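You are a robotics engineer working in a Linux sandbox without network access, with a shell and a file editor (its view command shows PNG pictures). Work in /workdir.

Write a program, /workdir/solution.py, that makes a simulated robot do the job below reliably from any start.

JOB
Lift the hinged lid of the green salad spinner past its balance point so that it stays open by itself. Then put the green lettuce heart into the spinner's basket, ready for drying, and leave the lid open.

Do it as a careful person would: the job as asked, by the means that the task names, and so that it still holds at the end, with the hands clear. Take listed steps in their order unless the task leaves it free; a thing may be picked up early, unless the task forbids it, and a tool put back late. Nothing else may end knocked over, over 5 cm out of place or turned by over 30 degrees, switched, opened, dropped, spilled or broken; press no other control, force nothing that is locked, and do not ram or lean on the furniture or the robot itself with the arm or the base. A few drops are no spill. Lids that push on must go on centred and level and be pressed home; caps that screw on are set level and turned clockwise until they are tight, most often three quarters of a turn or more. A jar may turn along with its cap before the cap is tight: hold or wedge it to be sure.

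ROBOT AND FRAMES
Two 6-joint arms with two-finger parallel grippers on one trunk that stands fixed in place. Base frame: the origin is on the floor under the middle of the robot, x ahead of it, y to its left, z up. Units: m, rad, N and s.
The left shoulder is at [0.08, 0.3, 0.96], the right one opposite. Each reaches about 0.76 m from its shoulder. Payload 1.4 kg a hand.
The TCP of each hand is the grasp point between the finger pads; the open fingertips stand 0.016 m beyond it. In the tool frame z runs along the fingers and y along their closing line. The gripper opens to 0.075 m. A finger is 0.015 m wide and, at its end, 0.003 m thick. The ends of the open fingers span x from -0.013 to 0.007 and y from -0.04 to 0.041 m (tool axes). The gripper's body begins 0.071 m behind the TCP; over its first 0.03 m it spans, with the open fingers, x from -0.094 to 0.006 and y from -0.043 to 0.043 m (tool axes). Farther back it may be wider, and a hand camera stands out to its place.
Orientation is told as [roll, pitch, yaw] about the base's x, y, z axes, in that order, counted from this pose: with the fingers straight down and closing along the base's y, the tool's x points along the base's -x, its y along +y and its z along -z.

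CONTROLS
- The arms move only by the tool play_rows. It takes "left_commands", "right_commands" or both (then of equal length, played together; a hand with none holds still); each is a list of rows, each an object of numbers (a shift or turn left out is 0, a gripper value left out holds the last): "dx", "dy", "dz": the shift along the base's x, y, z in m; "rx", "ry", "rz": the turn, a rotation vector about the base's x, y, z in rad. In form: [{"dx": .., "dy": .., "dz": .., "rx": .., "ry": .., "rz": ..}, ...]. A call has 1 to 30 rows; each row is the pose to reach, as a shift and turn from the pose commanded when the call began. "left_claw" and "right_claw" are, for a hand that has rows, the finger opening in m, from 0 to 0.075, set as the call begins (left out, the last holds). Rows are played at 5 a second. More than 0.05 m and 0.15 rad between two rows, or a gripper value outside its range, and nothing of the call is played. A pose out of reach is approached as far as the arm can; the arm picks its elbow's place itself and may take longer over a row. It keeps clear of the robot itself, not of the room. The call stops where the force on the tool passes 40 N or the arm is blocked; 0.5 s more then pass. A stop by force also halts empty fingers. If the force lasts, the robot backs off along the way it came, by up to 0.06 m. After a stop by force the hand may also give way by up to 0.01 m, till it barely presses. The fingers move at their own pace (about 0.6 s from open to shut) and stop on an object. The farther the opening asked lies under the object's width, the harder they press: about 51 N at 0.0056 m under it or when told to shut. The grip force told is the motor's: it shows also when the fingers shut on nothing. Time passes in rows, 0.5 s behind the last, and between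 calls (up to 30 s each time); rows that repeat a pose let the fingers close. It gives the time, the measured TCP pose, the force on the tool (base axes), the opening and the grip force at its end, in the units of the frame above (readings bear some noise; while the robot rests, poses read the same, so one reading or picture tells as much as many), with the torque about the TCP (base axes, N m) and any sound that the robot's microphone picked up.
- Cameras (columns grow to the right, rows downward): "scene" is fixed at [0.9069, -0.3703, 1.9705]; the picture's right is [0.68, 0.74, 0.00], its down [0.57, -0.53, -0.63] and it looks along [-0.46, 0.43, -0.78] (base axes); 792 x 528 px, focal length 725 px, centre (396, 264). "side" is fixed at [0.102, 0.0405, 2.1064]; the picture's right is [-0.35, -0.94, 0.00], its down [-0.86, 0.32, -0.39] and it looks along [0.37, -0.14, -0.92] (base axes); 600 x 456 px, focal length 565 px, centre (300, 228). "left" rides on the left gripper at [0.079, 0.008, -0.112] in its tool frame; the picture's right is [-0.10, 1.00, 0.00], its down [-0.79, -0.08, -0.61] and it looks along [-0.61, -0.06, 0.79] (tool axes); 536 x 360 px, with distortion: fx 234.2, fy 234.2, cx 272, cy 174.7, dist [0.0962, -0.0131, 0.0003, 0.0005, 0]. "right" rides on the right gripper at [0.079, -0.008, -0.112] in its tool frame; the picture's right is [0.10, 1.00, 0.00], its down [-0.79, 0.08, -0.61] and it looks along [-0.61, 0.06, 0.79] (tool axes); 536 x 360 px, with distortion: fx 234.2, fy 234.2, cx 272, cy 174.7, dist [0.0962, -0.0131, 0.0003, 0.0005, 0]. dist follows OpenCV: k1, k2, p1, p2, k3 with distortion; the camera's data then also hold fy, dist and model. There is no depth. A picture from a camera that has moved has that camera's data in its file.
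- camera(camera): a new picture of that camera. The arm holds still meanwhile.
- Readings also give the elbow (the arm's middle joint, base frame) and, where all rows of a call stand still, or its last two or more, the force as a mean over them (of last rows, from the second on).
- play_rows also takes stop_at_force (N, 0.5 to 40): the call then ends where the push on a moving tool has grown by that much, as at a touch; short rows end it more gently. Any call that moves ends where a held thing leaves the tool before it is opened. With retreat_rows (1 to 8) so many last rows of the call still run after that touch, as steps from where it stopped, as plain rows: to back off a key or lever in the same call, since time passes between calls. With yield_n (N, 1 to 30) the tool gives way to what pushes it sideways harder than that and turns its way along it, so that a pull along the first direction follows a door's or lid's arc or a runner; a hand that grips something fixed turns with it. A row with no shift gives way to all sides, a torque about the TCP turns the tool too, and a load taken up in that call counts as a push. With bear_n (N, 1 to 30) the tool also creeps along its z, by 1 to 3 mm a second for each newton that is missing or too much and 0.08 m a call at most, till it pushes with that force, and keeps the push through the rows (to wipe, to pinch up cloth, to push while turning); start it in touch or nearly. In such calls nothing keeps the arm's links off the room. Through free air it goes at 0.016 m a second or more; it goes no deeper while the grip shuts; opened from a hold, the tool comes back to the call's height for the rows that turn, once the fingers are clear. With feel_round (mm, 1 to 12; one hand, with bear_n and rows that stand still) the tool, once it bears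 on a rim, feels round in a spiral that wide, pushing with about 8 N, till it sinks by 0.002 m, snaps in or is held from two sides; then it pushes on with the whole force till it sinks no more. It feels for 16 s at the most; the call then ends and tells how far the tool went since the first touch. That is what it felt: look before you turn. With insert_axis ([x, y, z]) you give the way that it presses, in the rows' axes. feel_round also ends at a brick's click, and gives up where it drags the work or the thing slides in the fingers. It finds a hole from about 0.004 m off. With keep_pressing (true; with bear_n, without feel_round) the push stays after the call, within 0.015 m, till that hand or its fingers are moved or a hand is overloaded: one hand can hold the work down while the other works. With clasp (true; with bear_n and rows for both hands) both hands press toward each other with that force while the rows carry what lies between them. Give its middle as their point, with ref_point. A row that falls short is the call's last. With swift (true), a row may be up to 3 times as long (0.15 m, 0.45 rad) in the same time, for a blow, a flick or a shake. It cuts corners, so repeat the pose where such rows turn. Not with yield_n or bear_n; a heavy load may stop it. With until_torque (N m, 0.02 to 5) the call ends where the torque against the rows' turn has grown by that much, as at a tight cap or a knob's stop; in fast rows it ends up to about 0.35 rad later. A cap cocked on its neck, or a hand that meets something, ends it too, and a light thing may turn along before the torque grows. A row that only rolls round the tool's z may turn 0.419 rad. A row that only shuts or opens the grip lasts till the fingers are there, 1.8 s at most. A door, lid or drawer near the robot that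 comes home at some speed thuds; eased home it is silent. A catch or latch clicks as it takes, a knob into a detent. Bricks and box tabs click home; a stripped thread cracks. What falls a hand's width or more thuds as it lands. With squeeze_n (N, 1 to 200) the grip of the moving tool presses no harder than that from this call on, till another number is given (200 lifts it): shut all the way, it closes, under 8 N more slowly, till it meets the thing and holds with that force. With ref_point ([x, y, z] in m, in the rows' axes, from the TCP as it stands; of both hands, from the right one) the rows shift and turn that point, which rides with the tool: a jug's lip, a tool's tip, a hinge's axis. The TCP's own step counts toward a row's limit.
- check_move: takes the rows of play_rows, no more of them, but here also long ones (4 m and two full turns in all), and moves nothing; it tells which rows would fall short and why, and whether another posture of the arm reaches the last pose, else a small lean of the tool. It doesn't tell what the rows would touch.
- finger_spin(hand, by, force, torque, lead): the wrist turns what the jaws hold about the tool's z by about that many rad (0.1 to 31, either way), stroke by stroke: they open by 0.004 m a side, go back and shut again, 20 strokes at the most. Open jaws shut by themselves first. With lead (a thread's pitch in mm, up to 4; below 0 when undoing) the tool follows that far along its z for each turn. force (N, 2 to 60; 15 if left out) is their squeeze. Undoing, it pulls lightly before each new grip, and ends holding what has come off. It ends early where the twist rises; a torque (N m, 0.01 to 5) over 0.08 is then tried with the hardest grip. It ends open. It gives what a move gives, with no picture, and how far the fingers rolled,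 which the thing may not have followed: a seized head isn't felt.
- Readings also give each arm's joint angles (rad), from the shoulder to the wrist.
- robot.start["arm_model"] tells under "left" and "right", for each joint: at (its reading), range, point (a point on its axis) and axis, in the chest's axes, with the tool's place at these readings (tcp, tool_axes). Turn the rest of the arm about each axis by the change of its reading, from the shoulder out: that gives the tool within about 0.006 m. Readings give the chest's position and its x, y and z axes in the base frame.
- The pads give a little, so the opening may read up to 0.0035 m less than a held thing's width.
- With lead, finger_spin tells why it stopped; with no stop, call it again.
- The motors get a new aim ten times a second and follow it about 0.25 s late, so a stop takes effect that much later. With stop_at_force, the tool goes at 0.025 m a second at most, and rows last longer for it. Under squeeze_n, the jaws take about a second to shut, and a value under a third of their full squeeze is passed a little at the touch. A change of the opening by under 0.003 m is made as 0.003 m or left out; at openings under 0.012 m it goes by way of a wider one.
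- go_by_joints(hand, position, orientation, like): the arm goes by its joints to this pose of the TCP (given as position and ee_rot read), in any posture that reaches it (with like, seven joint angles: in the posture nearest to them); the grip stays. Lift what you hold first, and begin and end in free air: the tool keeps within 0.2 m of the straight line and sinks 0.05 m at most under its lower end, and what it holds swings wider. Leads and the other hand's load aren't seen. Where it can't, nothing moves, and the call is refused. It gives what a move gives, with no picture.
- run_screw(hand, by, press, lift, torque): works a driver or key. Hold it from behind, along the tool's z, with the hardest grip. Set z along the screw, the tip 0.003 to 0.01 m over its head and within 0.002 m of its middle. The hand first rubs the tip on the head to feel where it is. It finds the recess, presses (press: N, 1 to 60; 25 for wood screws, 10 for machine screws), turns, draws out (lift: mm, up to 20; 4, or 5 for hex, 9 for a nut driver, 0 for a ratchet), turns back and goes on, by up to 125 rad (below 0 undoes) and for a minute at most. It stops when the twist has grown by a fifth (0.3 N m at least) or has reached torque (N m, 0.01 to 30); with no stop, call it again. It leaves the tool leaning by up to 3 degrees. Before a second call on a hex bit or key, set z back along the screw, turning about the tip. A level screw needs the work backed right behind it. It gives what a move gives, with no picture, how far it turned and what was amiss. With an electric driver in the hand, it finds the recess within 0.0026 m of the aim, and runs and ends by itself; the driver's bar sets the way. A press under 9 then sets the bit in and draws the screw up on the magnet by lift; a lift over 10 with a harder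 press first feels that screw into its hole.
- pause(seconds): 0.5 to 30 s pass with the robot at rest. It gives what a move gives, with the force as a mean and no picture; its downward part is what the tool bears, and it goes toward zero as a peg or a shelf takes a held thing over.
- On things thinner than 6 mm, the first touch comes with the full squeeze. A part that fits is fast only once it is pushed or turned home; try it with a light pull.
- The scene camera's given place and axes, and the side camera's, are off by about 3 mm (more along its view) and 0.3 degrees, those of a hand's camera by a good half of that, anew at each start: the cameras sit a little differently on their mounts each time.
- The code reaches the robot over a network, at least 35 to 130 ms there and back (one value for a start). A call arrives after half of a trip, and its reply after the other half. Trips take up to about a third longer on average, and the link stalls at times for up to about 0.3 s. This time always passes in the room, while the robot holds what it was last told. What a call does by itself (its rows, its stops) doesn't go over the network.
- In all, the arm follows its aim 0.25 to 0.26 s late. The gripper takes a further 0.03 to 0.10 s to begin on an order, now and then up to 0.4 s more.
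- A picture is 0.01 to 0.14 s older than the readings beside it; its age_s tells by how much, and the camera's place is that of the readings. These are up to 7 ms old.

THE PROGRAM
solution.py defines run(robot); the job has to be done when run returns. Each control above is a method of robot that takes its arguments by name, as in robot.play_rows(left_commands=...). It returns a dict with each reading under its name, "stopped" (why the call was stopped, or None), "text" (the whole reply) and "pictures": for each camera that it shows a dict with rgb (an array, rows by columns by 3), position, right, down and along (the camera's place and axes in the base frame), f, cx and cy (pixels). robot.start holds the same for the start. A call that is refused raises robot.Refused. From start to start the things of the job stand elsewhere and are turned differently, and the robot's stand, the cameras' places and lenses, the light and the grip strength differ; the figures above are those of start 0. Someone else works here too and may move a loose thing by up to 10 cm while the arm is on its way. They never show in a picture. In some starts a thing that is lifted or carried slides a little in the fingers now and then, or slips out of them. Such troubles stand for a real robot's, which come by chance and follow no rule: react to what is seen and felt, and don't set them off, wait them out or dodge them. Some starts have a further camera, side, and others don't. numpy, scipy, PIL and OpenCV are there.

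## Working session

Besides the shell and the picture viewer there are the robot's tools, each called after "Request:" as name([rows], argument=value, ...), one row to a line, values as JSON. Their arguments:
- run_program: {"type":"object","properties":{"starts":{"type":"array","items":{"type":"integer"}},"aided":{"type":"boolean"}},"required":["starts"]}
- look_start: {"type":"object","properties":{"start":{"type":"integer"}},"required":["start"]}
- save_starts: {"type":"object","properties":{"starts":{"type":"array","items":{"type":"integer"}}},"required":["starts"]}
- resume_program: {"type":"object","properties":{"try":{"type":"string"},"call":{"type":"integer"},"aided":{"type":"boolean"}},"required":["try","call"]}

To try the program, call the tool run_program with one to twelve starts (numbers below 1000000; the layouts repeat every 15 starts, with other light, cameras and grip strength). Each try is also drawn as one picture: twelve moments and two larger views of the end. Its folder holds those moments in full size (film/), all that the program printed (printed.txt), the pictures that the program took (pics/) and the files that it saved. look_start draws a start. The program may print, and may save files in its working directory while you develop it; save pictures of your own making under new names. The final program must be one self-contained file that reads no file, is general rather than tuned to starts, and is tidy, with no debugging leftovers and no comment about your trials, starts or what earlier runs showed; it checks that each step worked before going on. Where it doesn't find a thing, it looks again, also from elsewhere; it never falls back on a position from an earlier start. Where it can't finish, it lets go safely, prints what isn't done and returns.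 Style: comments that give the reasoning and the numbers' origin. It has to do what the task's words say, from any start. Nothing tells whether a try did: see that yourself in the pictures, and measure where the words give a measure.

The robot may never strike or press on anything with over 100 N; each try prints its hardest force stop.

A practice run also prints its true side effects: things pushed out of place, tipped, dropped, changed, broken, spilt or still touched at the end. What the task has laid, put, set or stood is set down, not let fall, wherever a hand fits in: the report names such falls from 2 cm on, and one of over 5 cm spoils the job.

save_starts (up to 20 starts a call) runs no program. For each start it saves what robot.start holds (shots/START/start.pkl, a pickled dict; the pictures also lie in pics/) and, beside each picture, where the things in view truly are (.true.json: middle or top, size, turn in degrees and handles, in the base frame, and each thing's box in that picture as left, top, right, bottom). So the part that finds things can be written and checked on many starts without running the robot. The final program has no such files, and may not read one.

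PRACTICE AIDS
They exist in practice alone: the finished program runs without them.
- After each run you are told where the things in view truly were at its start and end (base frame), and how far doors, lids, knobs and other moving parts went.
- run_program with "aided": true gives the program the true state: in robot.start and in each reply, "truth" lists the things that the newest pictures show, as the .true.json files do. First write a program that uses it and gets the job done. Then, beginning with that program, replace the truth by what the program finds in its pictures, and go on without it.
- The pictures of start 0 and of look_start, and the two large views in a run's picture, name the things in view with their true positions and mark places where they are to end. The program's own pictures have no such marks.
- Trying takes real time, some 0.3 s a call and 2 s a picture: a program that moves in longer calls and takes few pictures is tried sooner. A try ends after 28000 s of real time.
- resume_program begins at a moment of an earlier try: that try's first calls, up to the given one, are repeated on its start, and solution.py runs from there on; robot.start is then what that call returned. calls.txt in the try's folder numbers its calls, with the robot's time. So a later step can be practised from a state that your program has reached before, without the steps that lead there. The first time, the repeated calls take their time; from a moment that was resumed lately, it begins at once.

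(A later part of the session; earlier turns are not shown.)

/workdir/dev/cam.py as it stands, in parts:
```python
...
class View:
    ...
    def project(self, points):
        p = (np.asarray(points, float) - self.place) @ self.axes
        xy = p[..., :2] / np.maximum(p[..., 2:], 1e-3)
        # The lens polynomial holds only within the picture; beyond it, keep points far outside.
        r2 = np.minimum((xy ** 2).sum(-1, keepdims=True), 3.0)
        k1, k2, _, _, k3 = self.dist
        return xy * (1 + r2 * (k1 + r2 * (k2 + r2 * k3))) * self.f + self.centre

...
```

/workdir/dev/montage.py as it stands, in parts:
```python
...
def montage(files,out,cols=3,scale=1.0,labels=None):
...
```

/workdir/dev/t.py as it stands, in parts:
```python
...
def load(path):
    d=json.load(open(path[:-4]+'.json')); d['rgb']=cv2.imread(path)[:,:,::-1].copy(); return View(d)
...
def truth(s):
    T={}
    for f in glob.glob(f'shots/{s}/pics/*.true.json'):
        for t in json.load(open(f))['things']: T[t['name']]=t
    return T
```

```bash
cd /workdir && cat dev/vis0.py dev/explib.py dev/e2.py dev/t.py dev/mk.sh dev/montage.py
```

```text
def box_corners(xs, ys, zs):
    return np.array([[x, y, z] for x in xs for y in ys for z in zs], float)


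def own_hand_mask(view, tcp, tool, gap):
    """The pixels of a hand camera that its own gripper covers, with a few to spare."""
    mask = np.zeros(view.rgb.shape[:2], np.uint8)
    parts = [box_corners((-0.094, 0.006), (-gap / 2 - 0.024, gap / 2 + 0.024), (-0.075, -0.056)),
             box_corners((-0.094, 0.006), (-0.048, 0.048), (-0.12, -0.07))]
    for side in (-1, 1):
        parts.append(np.r_[box_corners((-0.013, 0.007), side * (gap / 2 + np.array([0, 0.003])), (0.016,)),
                           box_corners((-0.06, 0.006), side * (gap / 2 + np.array([0, 0.024])), (-0.06,))])
    for part in parts:
        cv2.fillConvexPoly(mask, cv2.convexHull(view.project(tcp + part @ tool.T).round().astype(np.int32)), 1)
    return cv2.dilate(mask, np.ones((7, 7), np.uint8)) > 0


def sample(image, pixels):
    """The image between its pixels; NaN outside of it."""
    flat = np.asarray(pixels, np.float32).reshape(-1, pixels.shape[-2], 2)
    out = cv2.remap(image, flat[..., 0], flat[..., 1], cv2.INTER_LINEAR, borderValue=(np.nan,) * 4)
    return out.reshape(pixels.shape[:-1] + image.shape[2:])


def colour_maps(view):
    rgb = cv2.GaussianBlur(view.rgb.astype(np.float32), (0, 0), 0.8)
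    r, g, b = rgb[..., 0], rgb[..., 1], rgb[..., 2]
    view.green = (g - np.maximum(r, b)) / (g + 20)
    view.green_step = g - r
    view.smooth = rgb


def outline(view, parts, spacing=4.0):
    """Samples on the outline of a union of convex parts.

    Gives the weights that mix the parts' stacked corners into each sample, and the outward normals."""
    pixels = [view.project(p).astype(np.float32) for p in parts]
    hulls = [cv2.convexHull(np.clip(p, -3e3, 3e3), returnPoints=False)[:, 0] for p in pixels]
    first = np.cumsum([0] + [len(p) for p in parts])
    mixes, normals = [], []
    for k, (uv, hull) in enumerate(zip(pixels, hulls)):
        a, b = hull, np.roll(hull, -1)
        length = np.minimum(np.linalg.norm(uv[b] - uv[a], axis=1), 300) + 1e-6
        ends = np.cumsum(length)
        along = np.arange(spacing / 2, ends[-1], spacing)
        edge = np.searchsorted(ends, along)
        t = 1 - (ends[edge] - along) / length[edge]
        d = (uv[b] - uv[a])[edge]
        normal = np.c_[d[:, 1], -d[:, 0]] / (np.linalg.norm(d, axis=1, keepdims=True) + 1e-9)
        at = uv[a[edge]] + d * t[:, None]
        keep = np.ones(len(at), bool)
        for j, (other, other_hull) in enumerate(zip(pixels, hulls)):
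            if j != k:
                keep &= np.array([cv2.pointPolygonTest(other[other_hull], (float(u), float(v)), True) < -1.5
                                  for u, v in at], bool)
        mix = np.zeros((len(at), first[-1]))
        mix[np.arange(len(at)), first[k] + a[edge]] = 1 - t
        mix[np.arange(len(at)), first[k] + b[edge]] += t
        mixes.append(mix[keep])
        normals.append(normal[keep])
    return np.concatenate(mixes), np.concatenate(normals)


def green_edges(view, pixels, normals, reach):
    """How far along each normal green gives way to something else (NaN where it doesn't)."""
    steps = np.arange(-reach - 2.5, reach + 2.6, 0.5)
    line = pixels[:, None] + normals[:, None] * steps[:, None]
    green, level = sample(view.green, line), sample(view.green_step, line)
    strength = level[:, 3:-7] - level[:, 7:-3]
    good = (green[:, :-10] > 0.03) & (green[:, 10:] < 0.03) & (strength > 4)
    offsets = steps[5:-5]
    peak = good & (strength >= np.roll(strength, 1, 1)) & (strength >= np.roll(strength, -1, 1))
    best = np.where(peak, np.abs(offsets), np.inf).argmin(1)
    return np.where(peak.any(1), offsets[best], np.nan)


def fit_outline(view, model, sigma, reaches, edges=green_edges, start=None):
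    """Bends model(p), a list of convex parts, onto the picture's edges; p has the prior 0 +- sigma."""
    sigma = np.asarray(sigma, float)
    p = np.zeros(len(sigma)) if start is None else np.array(start, float)
    for reach in reaches:
        parts = model(p)
        mix, normals = outline(view, parts)
        pixels = view.project(mix @ np.concatenate(parts))
        seen = ~np.isnan(sample(view.green, pixels[None])[0])
        if seen.sum() < 8:
            return p, 0.0, 0
        mix, normals, pixels = mix[seen], normals[seen], pixels[seen]
        off = edges(view, pixels, normals, reach)
        found = ~np.isnan(off)
        slope = np.stack([((view.project(mix @ np.concatenate(model(p + 0.01 * d))) - pixels) * normals).sum(1) * 100
                          for d in np.diag(sigma)], 1)[found]
        off, step = off[found], np.zeros(len(p))
        for _ in range(5):
            weight = 1 / (1 + ((off - slope @ step) / (0.3 * reach)) ** 2) ** 2 / (0.5 + 0.3 * reach) ** 2
            step = np.linalg.solve(slope.T * weight @ slope + np.eye(len(p)), slope.T @ (weight * off) - p / sigma)
        p = p + step * sigma
    hits = int((np.abs(off - slope @ step) < 1.5).sum())
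    return p, hits / len(pixels), hits
def pose_of(r,h):
    return np.array(r[h+'_position'],float),Rot.from_euler('xyz',r[h+'_ee_rot']).as_matrix()@DOWN
def tool_axes(az,tilt,roll=0,side=0):
    return rot('z',np.radians(az))@rot('y',-np.radians(tilt))@rot('x',np.radians(side))@rot('z',np.radians(roll))@DOWN
class X:
    def __init__(s,robot):
        s.r=robot; s.last=robot.start; s.cmd={h:pose_of(robot.start,h) for h in BASE}; s.log=[]
    def show(s,h,tag=''):
        p,R=pose_of(s.last,h); cp,cR=s.cmd[h]
        if tag: print(tag,h,'t',s.last['t'],'pos',p,'err_mm',np.round((p-cp)*1e3,1),'rot_deg',np.round(np.degrees(Rot.from_matrix(R@cR.T).as_rotvec()),1),'F',s.last[h+'_force'],'gap',s.last[h+'_finger_gap'],s.last[h+'_grip_force'],'stop',s.last['stopped'])
    def play(s,h,poses,tag='',**kw):
        for i in range(0,len(poses),30):
            cp,cR=s.cmd[h]; rows=[]
            for p,R in poses[i:i+30]:
                d=p-cp; v=Rot.from_matrix(R@cR.T).as_rotvec()
                rows.append(dict(zip(('dx','dy','dz','rx','ry','rz'),map(float,np.r_[d,v]))))
            s.last=s.r.play_rows(**{h+'_commands':rows},**kw)
            s.cmd[h]=poses[i:i+30][-1]
            s.show(h,tag)
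            if s.last['stopped']:
                print(s.last['text']); s.cmd[h]=pose_of(s.last,h); break
        return s.last
    def line(s,h,p,R=None,step=.03,turn=.1,hold=0,**kw):
        cp,cR=s.cmd[h]; p=np.array(p,float); R=cR if R is None else R
        v=Rot.from_matrix(R@cR.T).as_rotvec()
        n=int(max(np.linalg.norm(p-cp)/step,np.linalg.norm(v)/turn))+1
        poses=[(cp+(p-cp)*k/n,Rot.from_rotvec(v*k/n).as_matrix()@cR) for k in range(1,n+1)]
        m=min(inverse(h,*x)[1] for x in poses)
        if m<0: print('MARGIN',m)
        return s.play(h,poses+poses[-1:]*hold,**kw)
    def joint(s,h,p,R,**kw):
        q0,_=inverse(h,*s.cmd[h]); q1,m=inverse(h,np.array(p,float),R)
        assert m>0,(m,q1)
        n=2
        while True:
            P,T,_,_=forward(h,np.linspace(q0,q1,n+1))
            if np.linalg.norm(np.diff(P,axis=0),axis=1).max()<.04 and Rot.from_matrix(T[1:]@T[:-1].transpose(0,2,1)).magnitude().max()<.13: break
            n+=1
        return s.play(h,list(zip(P[1:],T[1:])),**kw)
    def pic(s,*cams):
        out=[]
        for c in cams:
            r=s.r.camera(camera=c); s.seen=r; s.log.append((c,r,dict(s.cmd),s.last)); out.append(r['pictures'][c])
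        return out
    def save(s): pickle.dump(s.log,open('log.pkl','wb'))
def lidpt(C,th,s,w,h): return np.array([C[0]+.125,C[1],1.071])+rot('y',np.radians(th))@np.array([-s,w,h])
def tr(r,name):
    t=r['truth']; t=t['things'] if isinstance(t,dict) else t
    return next((x for x in t if x['name']==name),None)

def settle(x,h,p,R,n=2):
    x.line(h,p,R,step=.015)
    for i in range(n):
        e=np.array(p)-pose_of(x.last,h)[0]
        if np.linalg.norm(e)<.0015: break
        x.line(h,x.cmd[h][0]+e)
def run(robot):
    x=X(robot)
    print(robot.start['truth'] if not isinstance(robot.start['truth'],list) else 'list')
    C=tr(robot.start,'spinner basket')['centre']
    A,B='right','left'; sg=1
    H=lidpt(C,0,.227,0,.019)
    up=np.array([0,0,.008])
    x.joint(A,[0.30,-0.35,1.2],tool_axes(0,60))
    x.joint(A,H+[-.08,0,.08],tool_axes(0,60)); x.pic(A)
    x.line(A,H+[-.06,0,.0]+up,tool_axes(0,80)); x.pic(A,'scene','side')
    x.line(A,H+up,step=.01); x.pic(A,'scene','side')
    x.line(A,H+up,hold=5,**{A+'_claw':0.0},squeeze_n=20); x.pic(A)
    x.play(A,[(lidpt(C,th,.227,0,.019)+up,tool_axes(0,80+th*.2)) for th in np.arange(2,29,2.)])
    x.pic(A,'scene','side'); print(tr(x.seen,'salad spinner lid'))
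    az=-45
    R=tool_axes(az,85)
    tip=lidpt(C,20,.165,.075,-.004)
    x.joint(B,tip-.10*R[:,2]+up,R,**{B+'_claw':0.0}); x.pic(B)
    x.line(B,tip-.016*R[:,2]+up,R,step=.015); x.pic(B,'scene','side')
    tip=lidpt(C,26,.165,.075,-.004)
    x.line(B,tip-.016*R[:,2]+up,R,step=.005); x.pic('scene');print(tr(x.seen,'salad spinner lid'))
    x.line(A,x.cmd[A][0],hold=3,**{A+'_claw':0.075}); x.pic('scene');print(tr(x.seen,'salad spinner lid'))
    x.line(A,x.cmd[A][0]+[-.08,-.02,.02]); x.joint(A,[0.30,-0.35,1.2],tool_axes(0,60))
    for a,b in ((26,50),(50,75),(75,85),(85,90),(90,95)):
        P=[]
        for th in np.linspace(a,b,int((b-a)/4)+2)[1:]:
            k=(th-26)/74
            R=tool_axes(az+k*22,85+20*k); P.append((lidpt(C,th,.165-.025*k,.075-.01*k,-.004)-.016*R[:,2]+up,R))
        x.play(B,P); x.pic('scene');print(tr(x.seen,'salad spinner lid'))
    x.line(B,x.cmd[B][0]-.08*R[:,2]); x.pic(B,'scene','side');print(tr(x.seen,'salad spinner lid'))
    x.joint(B,[.45,.12,1.2],tool_axes(-35,60),**{B+'_claw':0.075}); x.pic(B)
    x.joint(B,[.52,.04,1.15],tool_axes(-35,60,90)); x.pic(B)
    x.joint(B,[.35,.3,1.2],tool_axes(0,60)); x.pic('scene','side')
    x.save()
import sys,os,json,glob
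os.chdir('/workdir'); sys.path.insert(0,'dev')
for f in ('head','kin','body','cam','vis0','explib'): exec(open(f'dev/{f}.py').read())
from montage import montage
def load(path):
    d=json.load(open(path[:-4]+'.json')); d['rgb']=cv2.imread(path)[:,:,::-1].copy(); return View(d)
def draw(v,sets,scale=2,box=None,r=1):
    im=cv2.resize(v.rgb[:,:,::-1].copy(),None,fx=scale,fy=scale,interpolation=cv2.INTER_CUBIC)
    cols=[(255,0,255),(0,255,255),(255,255,0),(0,0,255),(255,0,0)]
    allp=[]
    for k,P in enumerate(sets):
        uv=(v.project(np.array(P).reshape(-1,3))+.5)*scale-.5; allp.append(uv)
        for u in uv:
            if np.abs(u).max()<1e4: cv2.circle(im,(int(u[0]*8),int(u[1]*8)),8*r,cols[k%5],-1,cv2.LINE_AA,3)
    if box:
        c=allp[0].mean(0); im=cv2.getRectSubPix(im,(box,box),(float(c[0]),float(c[1])))
    return im
def circle(c,r,n=48):
    a=np.linspace(0,2*np.pi,n,endpoint=False); return np.array(c)+r*np.c_[np.cos(a),np.sin(a),0*a]
def truth(s):
    T={}
    for f in glob.glob(f'shots/{s}/pics/*.true.json'):
        for t in json.load(open(f))['things']: T[t['name']]=t
    return T
#!/bin/bash
cd /workdir; cat dev/head.py dev/kin.py dev/body.py dev/cam.py dev/vis0.py dev/explib.py dev/$1.py > solution.py; python3 -m py_compile solution.py && echo ok
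import sys, cv2, numpy as np
def montage(files,out,cols=3,scale=1.0,labels=None):
    ims=[]
    for i,f in enumerate(files):
        im=cv2.imread(f) if isinstance(f,str) else f
        im=cv2.resize(im,None,fx=scale,fy=scale,interpolation=cv2.INTER_AREA if scale<1 else cv2.INTER_CUBIC)
        cv2.putText(im,(labels[i] if labels else (f[-30:] if isinstance(f,str) else str(i))),(4,14),0,0.45,(0,255,255),1)
        ims.append(im)
    h=max(i.shape[0] for i in ims); w=max(i.shape[1] for i in ims)
    rows=(len(ims)+cols-1)//cols
    M=np.zeros((rows*h,cols*w,3),np.uint8)
    for k,im in enumerate(ims):
        M[(k//cols)*h:(k//cols)*h+im.shape[0],(k%cols)*w:(k%cols)*w+im.shape[1]]=im
    cv2.imwrite(out,M)
if __name__=='__main__':
    montage(sys.argv[4:],sys.argv[1],int(sys.argv[2]),float(sys.argv[3]))
```

```bash
cd /workdir && cat dev/a4.py dev/a5.py dev/a8.py dev/a9b.py dev/e4.py; ls runs/006_start3/pics | head -50; ls runs/004_start5/pics; cat shots/3/pics/000_scene.true.json | head -c 3500
```

```text
exec(open('dev/t.py').read())
def spinner_dist(P,C):
    r=np.hypot(P[...,0]-C[0],P[...,1]-C[1]); z=P[...,2]
    def box(dr,dz): return np.hypot(np.maximum(dr,0),np.maximum(dz,0))+np.minimum(np.maximum(dr,dz),0)
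    inner=0.085+0.012*np.clip((z-.954)/.096,0,1)
    d=np.minimum(box(np.maximum(inner-r,r-.12),z-1.052),box(np.maximum(.113-r,r-.12),z-1.066))
    d=np.minimum(d,box(r-.12,z-.954))
    L=(P-np.array([C[0]+.125,C[1],1.071]))@rot('y',np.radians(98))
    d=np.minimum(d,box(np.hypot(L[...,0]+.125,L[...,1])-.121,np.abs(L[...,2])-.005))
    return np.minimum(d,z-.9)
if __name__=='__main__':
  for C,h in (((.55,.05),'left'),((.55,0),'left'),((.55,-.05),'left'),((.55,-.1),'left'),((.6,-.15),'left'),((.55,-.1),'right'),((.6,-.15),'right')):
    d=np.array(C)-BASE[h][:2]; az=np.degrees(np.arctan2(d[1],d[0]))
    T,S,Ro=np.meshgrid(np.arange(10,66,2.5),np.arange(-40,41,5.),np.arange(-115,116,7.5),indexing='ij')
    T,S,Ro=T.ravel(),S.ravel(),Ro.ravel()
    R=tool_axes(az,T,Ro,S)
    al=np.arctan(-R[:,2,0]/R[:,2,2])
    print(C,h,'r=%.3f'%np.hypot(*d))
    for lift,off in ((0,0),(0.012,0),(0.012,.012),(0.025,.012)):
        c=np.array([C[0]-off*np.cos(np.radians(az)),C[1]-off*np.sin(np.radians(az)),.985+lift])
        q,m=inverse(h,c+0*R[:,0],R); ok=m>.05
        if not ok.any(): print('  none'); continue
        P,rad=arm_spheres(h,q[ok],.075); cl=(spinner_dist(P,C)-rad).min(-1)
        s=''
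        for a in range(-60,61,15):
            k=np.abs(np.degrees(al[ok])-a)<7.5
            if k.any():
                j=np.where(k)[0][cl[k].argmax()]; s+=' %d:%.0f(t%.0f s%.0f r%.0f)'%(a,cl[j]*1e3,T[ok][j],S[ok][j],Ro[ok][j])
        print('  ',lift,off,s)
exec(open('dev/a4.py').read().split("if __name__")[0])
rng=np.random.default_rng(0)
def score(h,C,az,al,d,X,fall,gap=.07):
    R=tool_axes(az,X[:,0],X[:,2],X[:,1])
    u=R@np.array([np.cos(al),0,np.sin(al)])
    c=np.c_[X[:,3:5]/1000+C,np.full(len(X),.985+fall)]
    tcp=c+d*u-.004*R[:,:,2]
    q,m=inverse(h,tcp,R)
    P,rad=arm_spheres(h,q,gap); cl=(spinner_dist(P,C)-rad).min(-1)
    L=c[:,None]+u[:,None]*np.array([-.052,-.025,0,.025,.052])[:,None]
    lc=(spinner_dist(L,C)-np.array([.018,.028,.031,.028,.018])).min(-1)
    return np.minimum(np.minimum(cl,lc+.012),m*.1),np.degrees(np.arcsin(u[:,2]))
for C,h in (((.55,0),'left'),((.55,-.1),'left')):
  dd=np.array(C)-BASE[h][:2]; az=np.degrees(np.arctan2(dd[1],dd[0]))
  for fall in (.015,):
    print(C,h,fall)
    for al in (-50,-35,-20,0,20):
      s=''
      for d in (-.02,0,.015,.03):
        X=rng.uniform([10,-40,-115,-25,-25],[65,40,115,25,25],(3000,5))
        for it in range(8):
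            sc,p=score(h,C,az,np.radians(al),d,X,fall); k=np.argsort(-sc)[:30]; best=X[k[0]],sc[k[0]],p[k[0]]
            X=np.r_[X[k],np.repeat(X[k],15,0)+rng.normal(0,1,(450,5))*[3,4,8,4,4]*.8**it]
        s+=' | d%.0f: %.0f t%.0f s%.0f r%.0f p%.0f'%(d*1e3,best[1]*1e3,*best[0][:3],best[2])
      print('  al',al,s)
exec(open('dev/t.py').read())
def spin_parts(C,yaw=0,ang=0,R=.1205,z0=-.004,z1=.004,hz=.031,hs=.227,hw=.025):
    ring=circle([-.125,0,0],R,32)
    lid=np.r_[ring+[0,0,z0],ring+[0,0,z1]]; h=box_corners((-hs-.006,-hs+.006),(-hw,hw),(z1,hz))
    return [(p@rot('y',ang).T+[.125,0,1.071])@rot('z',yaw).T+[C[0],C[1],0] for p in (lid,h)]
def moved(parts,p,about):
    # true hand = read hand turned by p[3:6] about 'about' and shifted by p[:3]; things as the read camera sees them
    R=Rot.from_rotvec(p[3:6]).as_matrix()
    return [(x-about-p[:3])@R+about for x in parts]
if __name__=='__main__':
  res=[];ims=[]
  for s in (1,3,5):
    for c,r,cmd,last in pickle.load(open(f'runs/005_start{s}/log.pkl','rb')):
        v=View(r['pictures'][c]); tcp,R=pose_of(last,c); colour_maps(v); v.green[own_hand_mask(v,tcp,R,.075)]=np.nan
        P=spin_parts((.55,0))
        model=lambda p:moved(P,p,tcp)
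        p,fr,n=fit_outline(v,model,[.01]*3+[.06]*3,(40,30,20,12,8,5,3,3))
        # handle by brightness edges
        def bright(view,px,nr,reach):
            st=np.arange(-reach-1,reach+1.1,.5); L=sample(view.smooth,px[:,None]+nr[:,None]*st[:,None]); d=np.nan_to_num(np.linalg.norm(L[:,4:]-L[:,:-4],axis=-1))
            k=(d*np.exp(-.5*(st[2:-2]/reach)**2)).argmax(1); return np.where(d.max(1)>12,st[2:-2][k],np.nan)
        m2=lambda y:moved(spin_parts((.55,0),y[0])[1:],p,tcp)
        y,f2,n2=fit_outline(v,m2,[.1],(12,8,5,3,3),bright)
        # fold yaw into the hand error
        Rz=rot('z',-y[0]); Re=Rz@Rot.from_rotvec(p[3:6]).as_matrix(); te=Rz@(tcp+p[:3]-[.55,0,0])+[.55,0,0]
        q0=inverse(c,tcp,R)[0]; q1=inverse(c,te,Re@R)[0]
        res.append((s,c,q0,q1-q0,te-tcp,Rot.from_matrix(Re).as_rotvec(),fr,f2))
        if s==1:
            mix,_=outline(v,model(p)); mix2,_=outline(v,m2(y)); ims.append(draw(v,[mix@np.concatenate(model(p)),mix2@m2(y)[0]],1))
  montage(ims[::3][:8],'view/a.png',4,.9)
  pickle.dump(res,open('dev/cal.pkl','wb'))
  np.set_printoptions(precision=1)
  for s,c,q,dq,dt,dr,fr,f2 in res[:14]+res[42:56]: print(s,c[0],np.degrees(q).round(0),'dq',np.degrees(dq),'dt',dt*1e3,'%.2f %.2f'%(fr,f2))
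  for s in (1,3,5):
    for c in BASE:
        k=[r for r in res if r[0]==s and r[1]==c and r[6]>.6 and r[7]>.5]
        print(s,c,len(k),'dq med',np.degrees(np.median([r[3] for r in k],0)),'sd',np.degrees(np.std([r[3] for r in k],0)),'dt',np.median([r[4] for r in k],0)*1e3,np.std([r[4] for r in k],0)*1e3,'dr',np.degrees(np.median([r[5] for r in k],0)))
exec(open('dev/a8.py').read().split("if __name__")[0])
from scipy.optimize import least_squares
def bright(view,px,nr,reach):
    st=np.arange(-reach-1,reach+1.1,.5); L=sample(view.smooth,px[:,None]+nr[:,None]*st[:,None]); d=np.nan_to_num(np.linalg.norm(L[:,4:]-L[:,:-4],axis=-1))
    k=(d*np.exp(-.5*(st[2:-2]/reach)**2)).argmax(1); return np.where(d.max(1)>25,st[2:-2][k],np.nan)
obs=[]
for i,s in enumerate((1,3,5)):
    for c,r,cmd,last in pickle.load(open(f'runs/005_start{s}/log.pkl','rb')):
        v=View(r['pictures'][c]); tcp,R=pose_of(last,c); colour_maps(v); v.green[own_hand_mask(v,tcp,R,.075)]=np.nan
        P=spin_parts((.55,0))
        p,fr,n=fit_outline(v,lambda p:moved(P,p,tcp),[.01]*3+[.06]*3,(40,30,20,12,8,5,3,3))
        M=moved(P,p,tcp); mix,nr=outline(v,M); px=v.project(mix@np.concatenate(M)); off=green_edges(v,px,nr,3); k=~np.isnan(off)
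        m2=lambda y:moved(spin_parts((.55,0),y[0],hs=.227+y[1],hz=.031+y[2],hw=.025+y[3])[1:],p,tcp)
        y,f2,n2=fit_outline(v,m2,[.1,.003,.003,.001],(12,8,5,3,3),bright)
        mx,n2=outline(v,m2(y),2); p2=v.project(mx@m2(y)[0]); o2=bright(v,p2,n2,3); k2=~np.isnan(o2)&~np.isnan(sample(v.green,p2[None])[0])
        mx=np.c_[np.zeros((len(mx),64)),mx]
        obs.append(dict(g=2*i+(c=='right'),h=c,v=v,tcp=tcp,R=R,q=inverse(c,tcp,R)[0],mix=np.r_[mix[k],mx[k2]],n=np.r_[nr[k],n2[k2]],px=np.r_[(px+nr*off[:,None])[k],(p2+n2*o2[:,None])[k2]]))
def torques(h,q):
    tcp,R,el,pj=forward(h,q); com=tcp+R@[-.044,0,-.11]; W=tcp-R@TCP_FROM_WRIST
    n=rot('z',q[0])[:,1]; a5=(rot('z',q[0])@rot('y',q[1]+q[2]+q[3]-np.pi))[:,0]; sh=BASE[h]+rot('z',q[0])[:,0]*.02
    ms=[(1.2,(sh+el)/2),(1.0,(el+pj)/2),(.45,pj),(.4,W),(.7,com)]
    T=lambda o,a,k:sum(np.cross(c-o,[0,0,-9.8*m])@a for m,c in ms[k:])
    return np.array([0,T(sh,n,0),T(el,n,1),T(pj,n,3),T(W,a5,4),0])
for o in obs: o['T']=torques(o['h'],o['q'])
def resid(x,each=False):
    P=np.concatenate(spin_parts((.55,0),R=.1205+x[0],z0=-.004+x[1],z1=.004+x[2],hz=.031+x[3],hs=.227+x[4],hw=.025+x[5])); out=[]
    for o in obs:
        y=x[18+18*o['g']:][:18]
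        t,R,_,_=forward(o['h'],o['q']+y[:6]+x[6:12]*o['T']+x[12:18]*np.tanh(o['T']*5))
        Rb=Rot.from_rotvec(y[15:18]).as_matrix(); t=Rb@(t-BASE[o['h']])+BASE[o['h']]+y[12:15]; R=Rb@R
        L=((o['mix']@P-t)@R-y[6:9]-[.079,0,-.112])@Rot.from_rotvec(y[9:12]).as_matrix()+[.079,0,-.112]
        out.append(((o['v'].project(L@o['R'].T+o['tcp'])-o['px'])*o['n']).sum(1))
    return out if each else np.concatenate(out)

for name,gr,base in (('+base',.003,6),):
    sig=np.r_[[.002,.001,.001,.003,.003,.003],[gr]*12,np.tile([.05]*6+[.001]*3+[.003]*3+[.005*base]*3+[1e-5]*3,6)]
    z=np.zeros(len(sig))
    for it in range(10):
        r=resid(z*sig); J=np.stack([(resid((z+.01*e)*sig)-r)*100 for e in np.eye(len(z))],1)
        dz=np.zeros(len(z))
        for k in range(5):
            w=1/(1+((r+J@dz)/max(1,8-2*it))**2)/9; dz=-np.linalg.solve(J.T*w@J+np.eye(len(z)),J.T@(w*r)+z)
        z+=dz
    x=z*sig
    r=resid(x,1); print(name,'median px',np.median(np.abs(np.concatenate(r))).round(2),'worst pics',np.sort([np.median(np.abs(a)) for a in r])[-4:].round(1),'dims mm',(x[:6]*1e3).round(1),'grav',np.degrees(x[6:18]).round(2))
    for g in range(6):
        y=x[18+18*g:][:18]; h=list(BASE)[g%2]; q=np.array([0,.08,1.525,1.53,0,0]) if h=='left' else np.array([-.632,.02,1.58,1.53,0,.63])
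        print('   ',np.degrees(y[:6]).round(1),(y[6:9]*1e3).round(1),(y[12:15]*1e3).round(1),'offset effect at start',((forward(h,q+y[:6])[0]-forward(h,q)[0])*1e3).round(1))
def run(robot):
    x=X(robot); h='left'
    L=tr(robot.start,'lettuce heart'); c=np.array(L['centre']); yaw=L['yaw']; u=rot('z',np.radians(yaw))[:,0]
    R=tool_axes(yaw,20)
    x.joint(h,c+[-.03,0,.11],tool_axes(yaw,25)); x.pic(h)
    for s in (-.05,-.035,-.02,0,.015,.03,.045):
        p=c+s*u
        x.line(h,p+[0,0,.06],R); x.pic(h)
        settle(x,h,p,R); x.pic(h)
        r=x.line(h,x.cmd[h][0],hold=10,left_claw=0.0,squeeze_n=4); x.pic(h)
        print(s,'gap',r['left_finger_gap'],r['left_grip_force'],(pose_of(r,h)[0]-p).round(4),tr(x.seen,'lettuce heart')['centre'],tr(x.seen,'lettuce heart')['yaw'])
        x.line(h,x.cmd[h][0],hold=2,left_claw=0.075)
        x.line(h,p+[0,0,.06],R)
        x.pic('scene'); L=tr(x.seen,'lettuce heart'); c=np.array(L['centre'])
    for s,F in ((-.02,6),(-.02,10),(0,15)):
        p=c+s*u
        x.line(h,p+[0,0,.06],R); settle(x,h,p,R)
        r=x.line(h,x.cmd[h][0],hold=10,left_claw=0.0,squeeze_n=F)
        x.line(h,x.cmd[h][0]+[0,0,.03],R,step=.01,tag='lift'); x.pic(h); print(F,{k:v for k,v in tr(x.seen,'lettuce heart').items() if k!='box'})
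        x.line(h,x.cmd[h][0]-[0,0,.03],R,step=.01)
        x.line(h,x.cmd[h][0],hold=2,left_claw=0.075)
        x.line(h,p+[0,0,.06],R)
        x.pic('scene'); L=tr(x.seen,'lettuce heart'); c=np.array(L['centre'])
    x.save()
000_left.json
000_left.png
000_right.json
000_right.png
000_scene.json
000_scene.png
000_side.json
000_side.png
002_left.json
002_left.png
004_left.json
004_left.png
008_left.json
008_left.png
010_left.json
010_left.png
014_scene.json
014_scene.png
016_left.json
016_left.png
019_left.json
019_left.png
022_left.json
022_left.png
025_scene.json
025_scene.png
027_left.json
027_left.png
030_left.json
030_left.png
033_left.json
033_left.png
036_scene.json
036_scene.png
038_left.json
038_left.png
041_left.json
041_left.png
044_left.json
044_left.png
047_scene.json
047_scene.png
049_left.json
049_left.png
053_left.json
053_left.png
056_left.json
056_left.png
059_scene.json
059_scene.png
000_left.json
000_left.png
000_right.json
000_right.png
000_scene.json
000_scene.png
000_side.json
000_side.png
004_right.json
004_right.png
006_right.json
006_right.png
007_scene.json
007_scene.png
008_side.json
008_side.png
010_right.json
010_right.png
011_scene.json
011_scene.png
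012_side.json
012_side.png
014_right.json
014_right.png
017_right.json
017_right.png
018_scene.json
018_scene.png
019_side.json
019_side.png
021_left.json
021_left.png
024_left.json
024_left.png
025_scene.json
025_scene.png
026_side.json
026_side.png
028_scene.json
028_scene.png
030_scene.json
030_scene.png
035_scene.json
035_scene.png
037_scene.json
037_scene.png
039_scene.json
039_scene.png
041_scene.json
041_scene.png
043_scene.json
043_scene.png
045_left.json
045_left.png
046_scene.json
046_scene.png
047_side.json
047_side.png
049_left.json
049_left.png
052_left.json
052_left.png
054_scene.json
054_scene.png
055_side.json
055_side.png
{"time_s": 0.0, "things": [{"name": "salad spinner lid", "centre": [0.545, 0.0, 1.072], "handles": [[0.448, 0.0, 1.09]], "moves": "turns", "axis": [0.0, 1.0, 0.0], "pivot": [0.675, 0.0, 1.071], "now": -0.0, "shut_open": [0.0, 100.0], "box": [396, 297, 557, 432]}, {"name": "lettuce heart", "centre": [0.463, 0.287, 0.931], "size": [0.141, 0.076, 0.062], "yaw": 23.0, "tilt": 0, "foot_top_z": [0.9, 0.962], "box": [395, 255, 469, 294]}, {"name": "felt waxing pad", "centre": [0.46, 0.515, 0.925], "size": [0.06, 0.06, 0.05], "yaw": 97.0, "tilt": 0, "foot_top_z": [0.9, 0.95], "box": [425, 184, 452, 216]}, {"name": "market tray", "centre": [0.5, -0.5, 0.93], "size": [0.36, 0.24, 0.06], "yaw": 90.0, "tilt": 0, "foot_top_z": [0.9, 0.96]}, {"name": "comfrey packet", "centre": [0.58, 0.52, 0.909], "size": [0.06, 0.09, 0.018], "yaw": 86.0, "tilt": 0, "foot_top_z": [0.9, 0.918], "box": [472, 193, 516, 220]}, {"name": "spinner basket", "centre": [0.55, 0.0, 0.986], "moves": "turns", "axis": [0.0, 0.0, 1.0], "pivot": [0.55, 0.0, 0.95], "now": 0.0, "shut_open": [0.0, 360.0], "box": [428, 427, 503, 446]}, {"name": "salad spinner", "centre": [0.55, -0.015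, 0.983], "size": [0.27, 0.24, 0.165], "yaw": -90.0, "tilt": 0, "foot_top_z": [0.9, 1.065], "box": [401, 384, 544, 502]}, {"name": "salad spinner crank", "centre": [0.55, -0.195, 0.977], "handles": [[0.55, -0.225, 0.95]], "moves": "turns", "axis": [0.0, 1.0, 0.0], "pivot": [0.55, -0.15, 1.02], "now": 0.0, "shut_open": [0.0, 360.0], "box": [454, 462, 480, 528]}]}
```

View /workdir/start0/pics/000_scene.png

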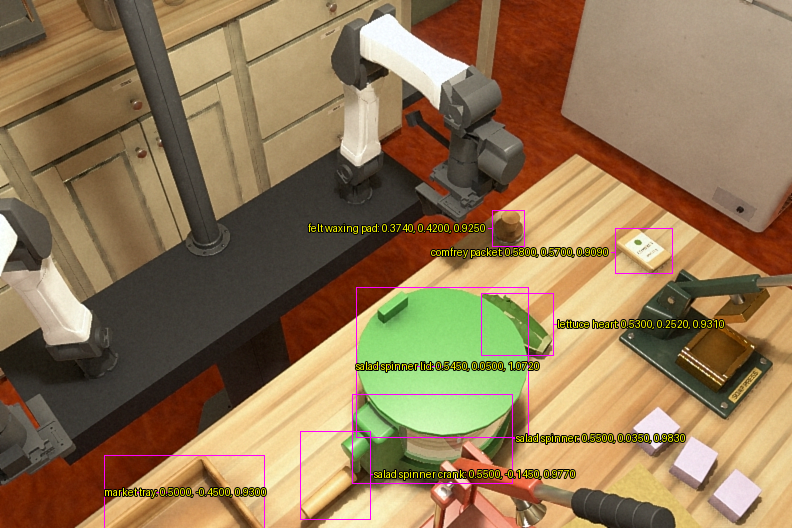

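```bash
cd /workdir && P=runs/006_start3/pics; python3 dev/montage.py view/a.png 3 1.0 $P/002_left.png $P/004_left.png $P/008_left.png $P/010_left.png $P/027_left.png $P/030_left.png $P/033_left.png $P/053_left.png $P/056_left.png; P=runs/004_start5/pics; python3 dev/montage.py view/b.png 3 1.0 $P/004_right.png $P/006_right.png $P/010_right.png $P/017_right.png $P/021_left.png $P/024_left.png $P/045_left.png $P/049_left.png $P/052_left.png
```

```text
(no output)
```

View /workdir/view/a.png

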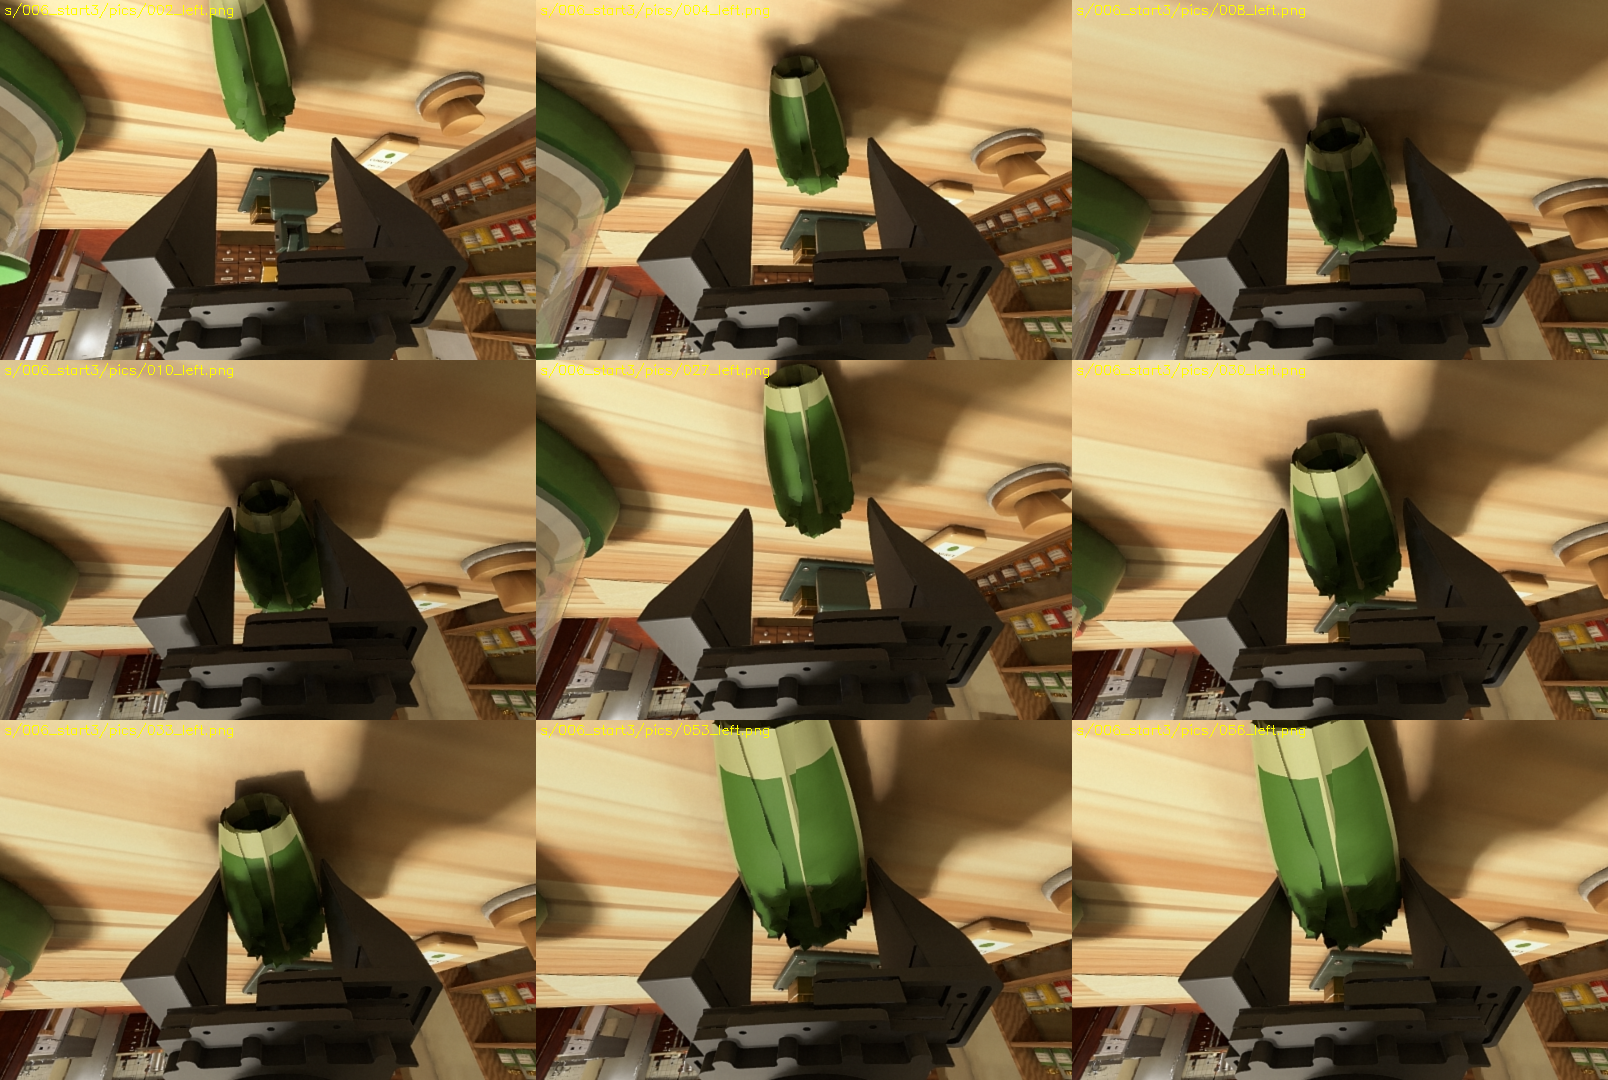

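View /workdir/view/b.png

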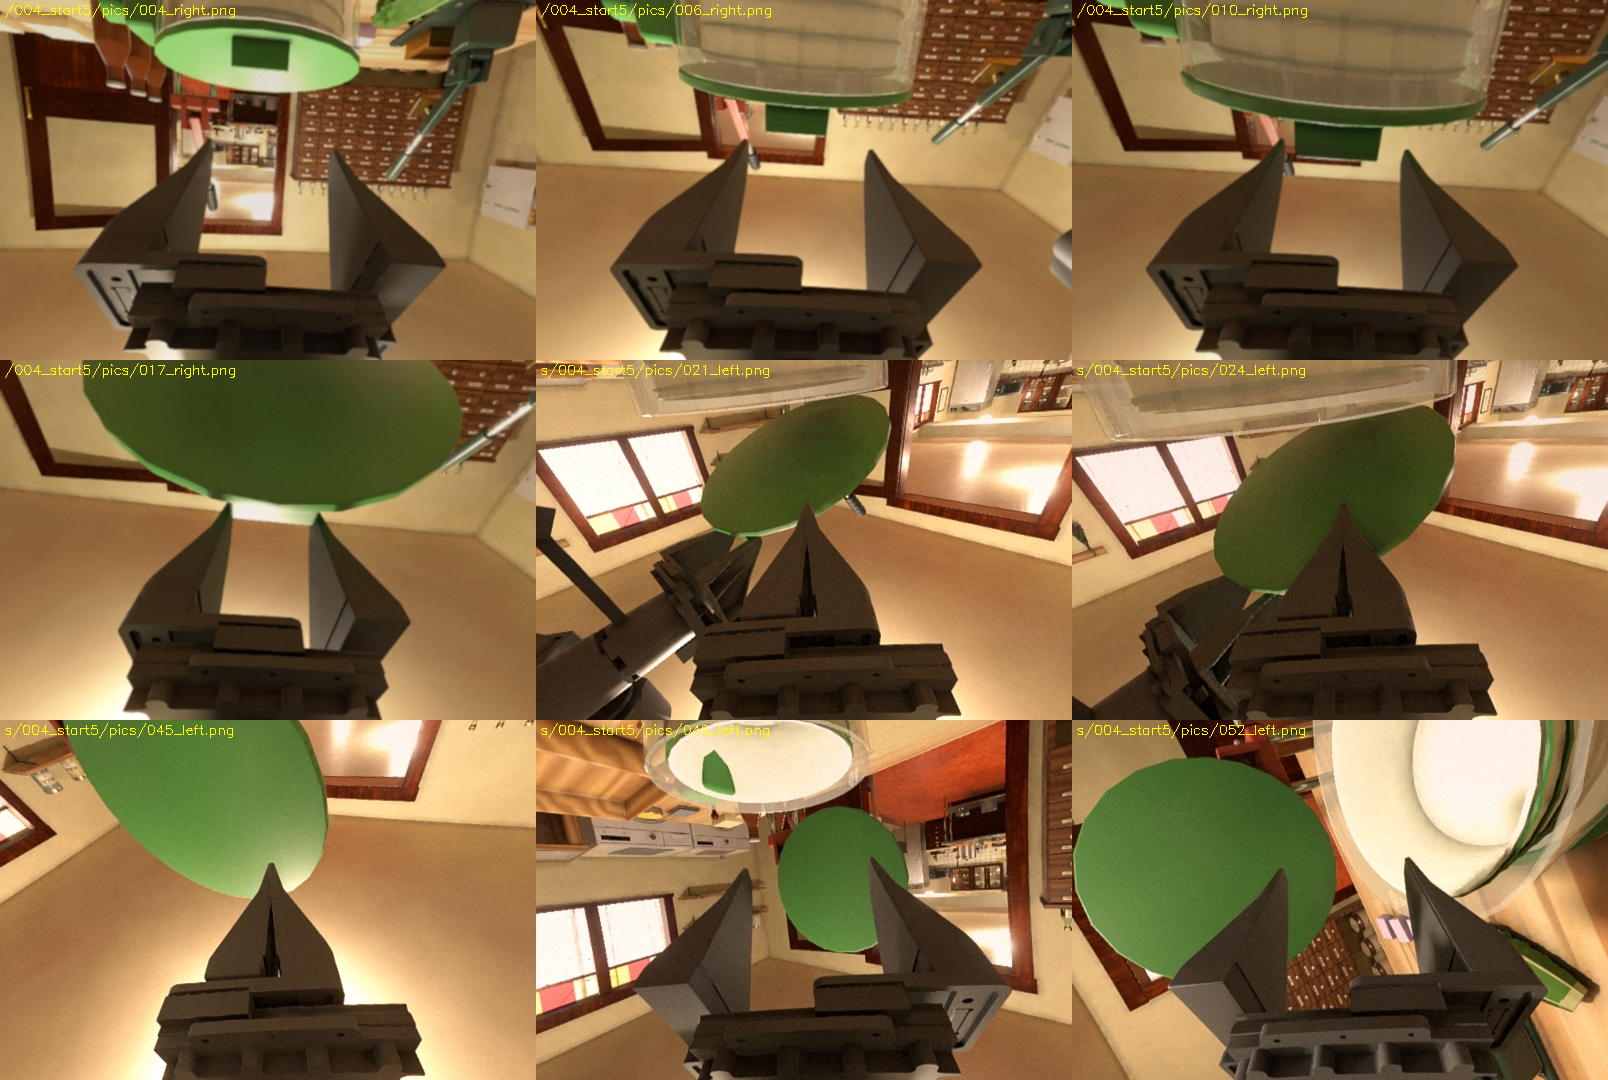

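```bash
cd /workdir && cat > dev/b1.py <<'E'
exec(open('dev/t.py').read())
ims=[];lab=[]
for s in range(20):
    T=truth(s); c=np.array(T['lettuce heart']['centre'])
    for cam in ('scene','side'):
        v=load(f'shots/{s}/pics/000_{cam}.png'); u=v.project(c)
        im=cv2.getRectSubPix(v.rgb[:,:,::-1].copy(),(100,100),(float(u[0]),float(u[1])))
        ims.append(cv2.resize(im,None,fx=2,fy=2,interpolation=cv2.INTER_CUBIC)); lab.append(f'{s}{cam[:2]}')
montage(ims,'view/a.png',8,1.0,lab)
montage([f'shots/{s}/pics/000_scene.png' for s in range(20)],'view/b.png',5,.42,[str(s) for s in range(20)])
E
python3 dev/b1.py
```

```text
(no output)
```

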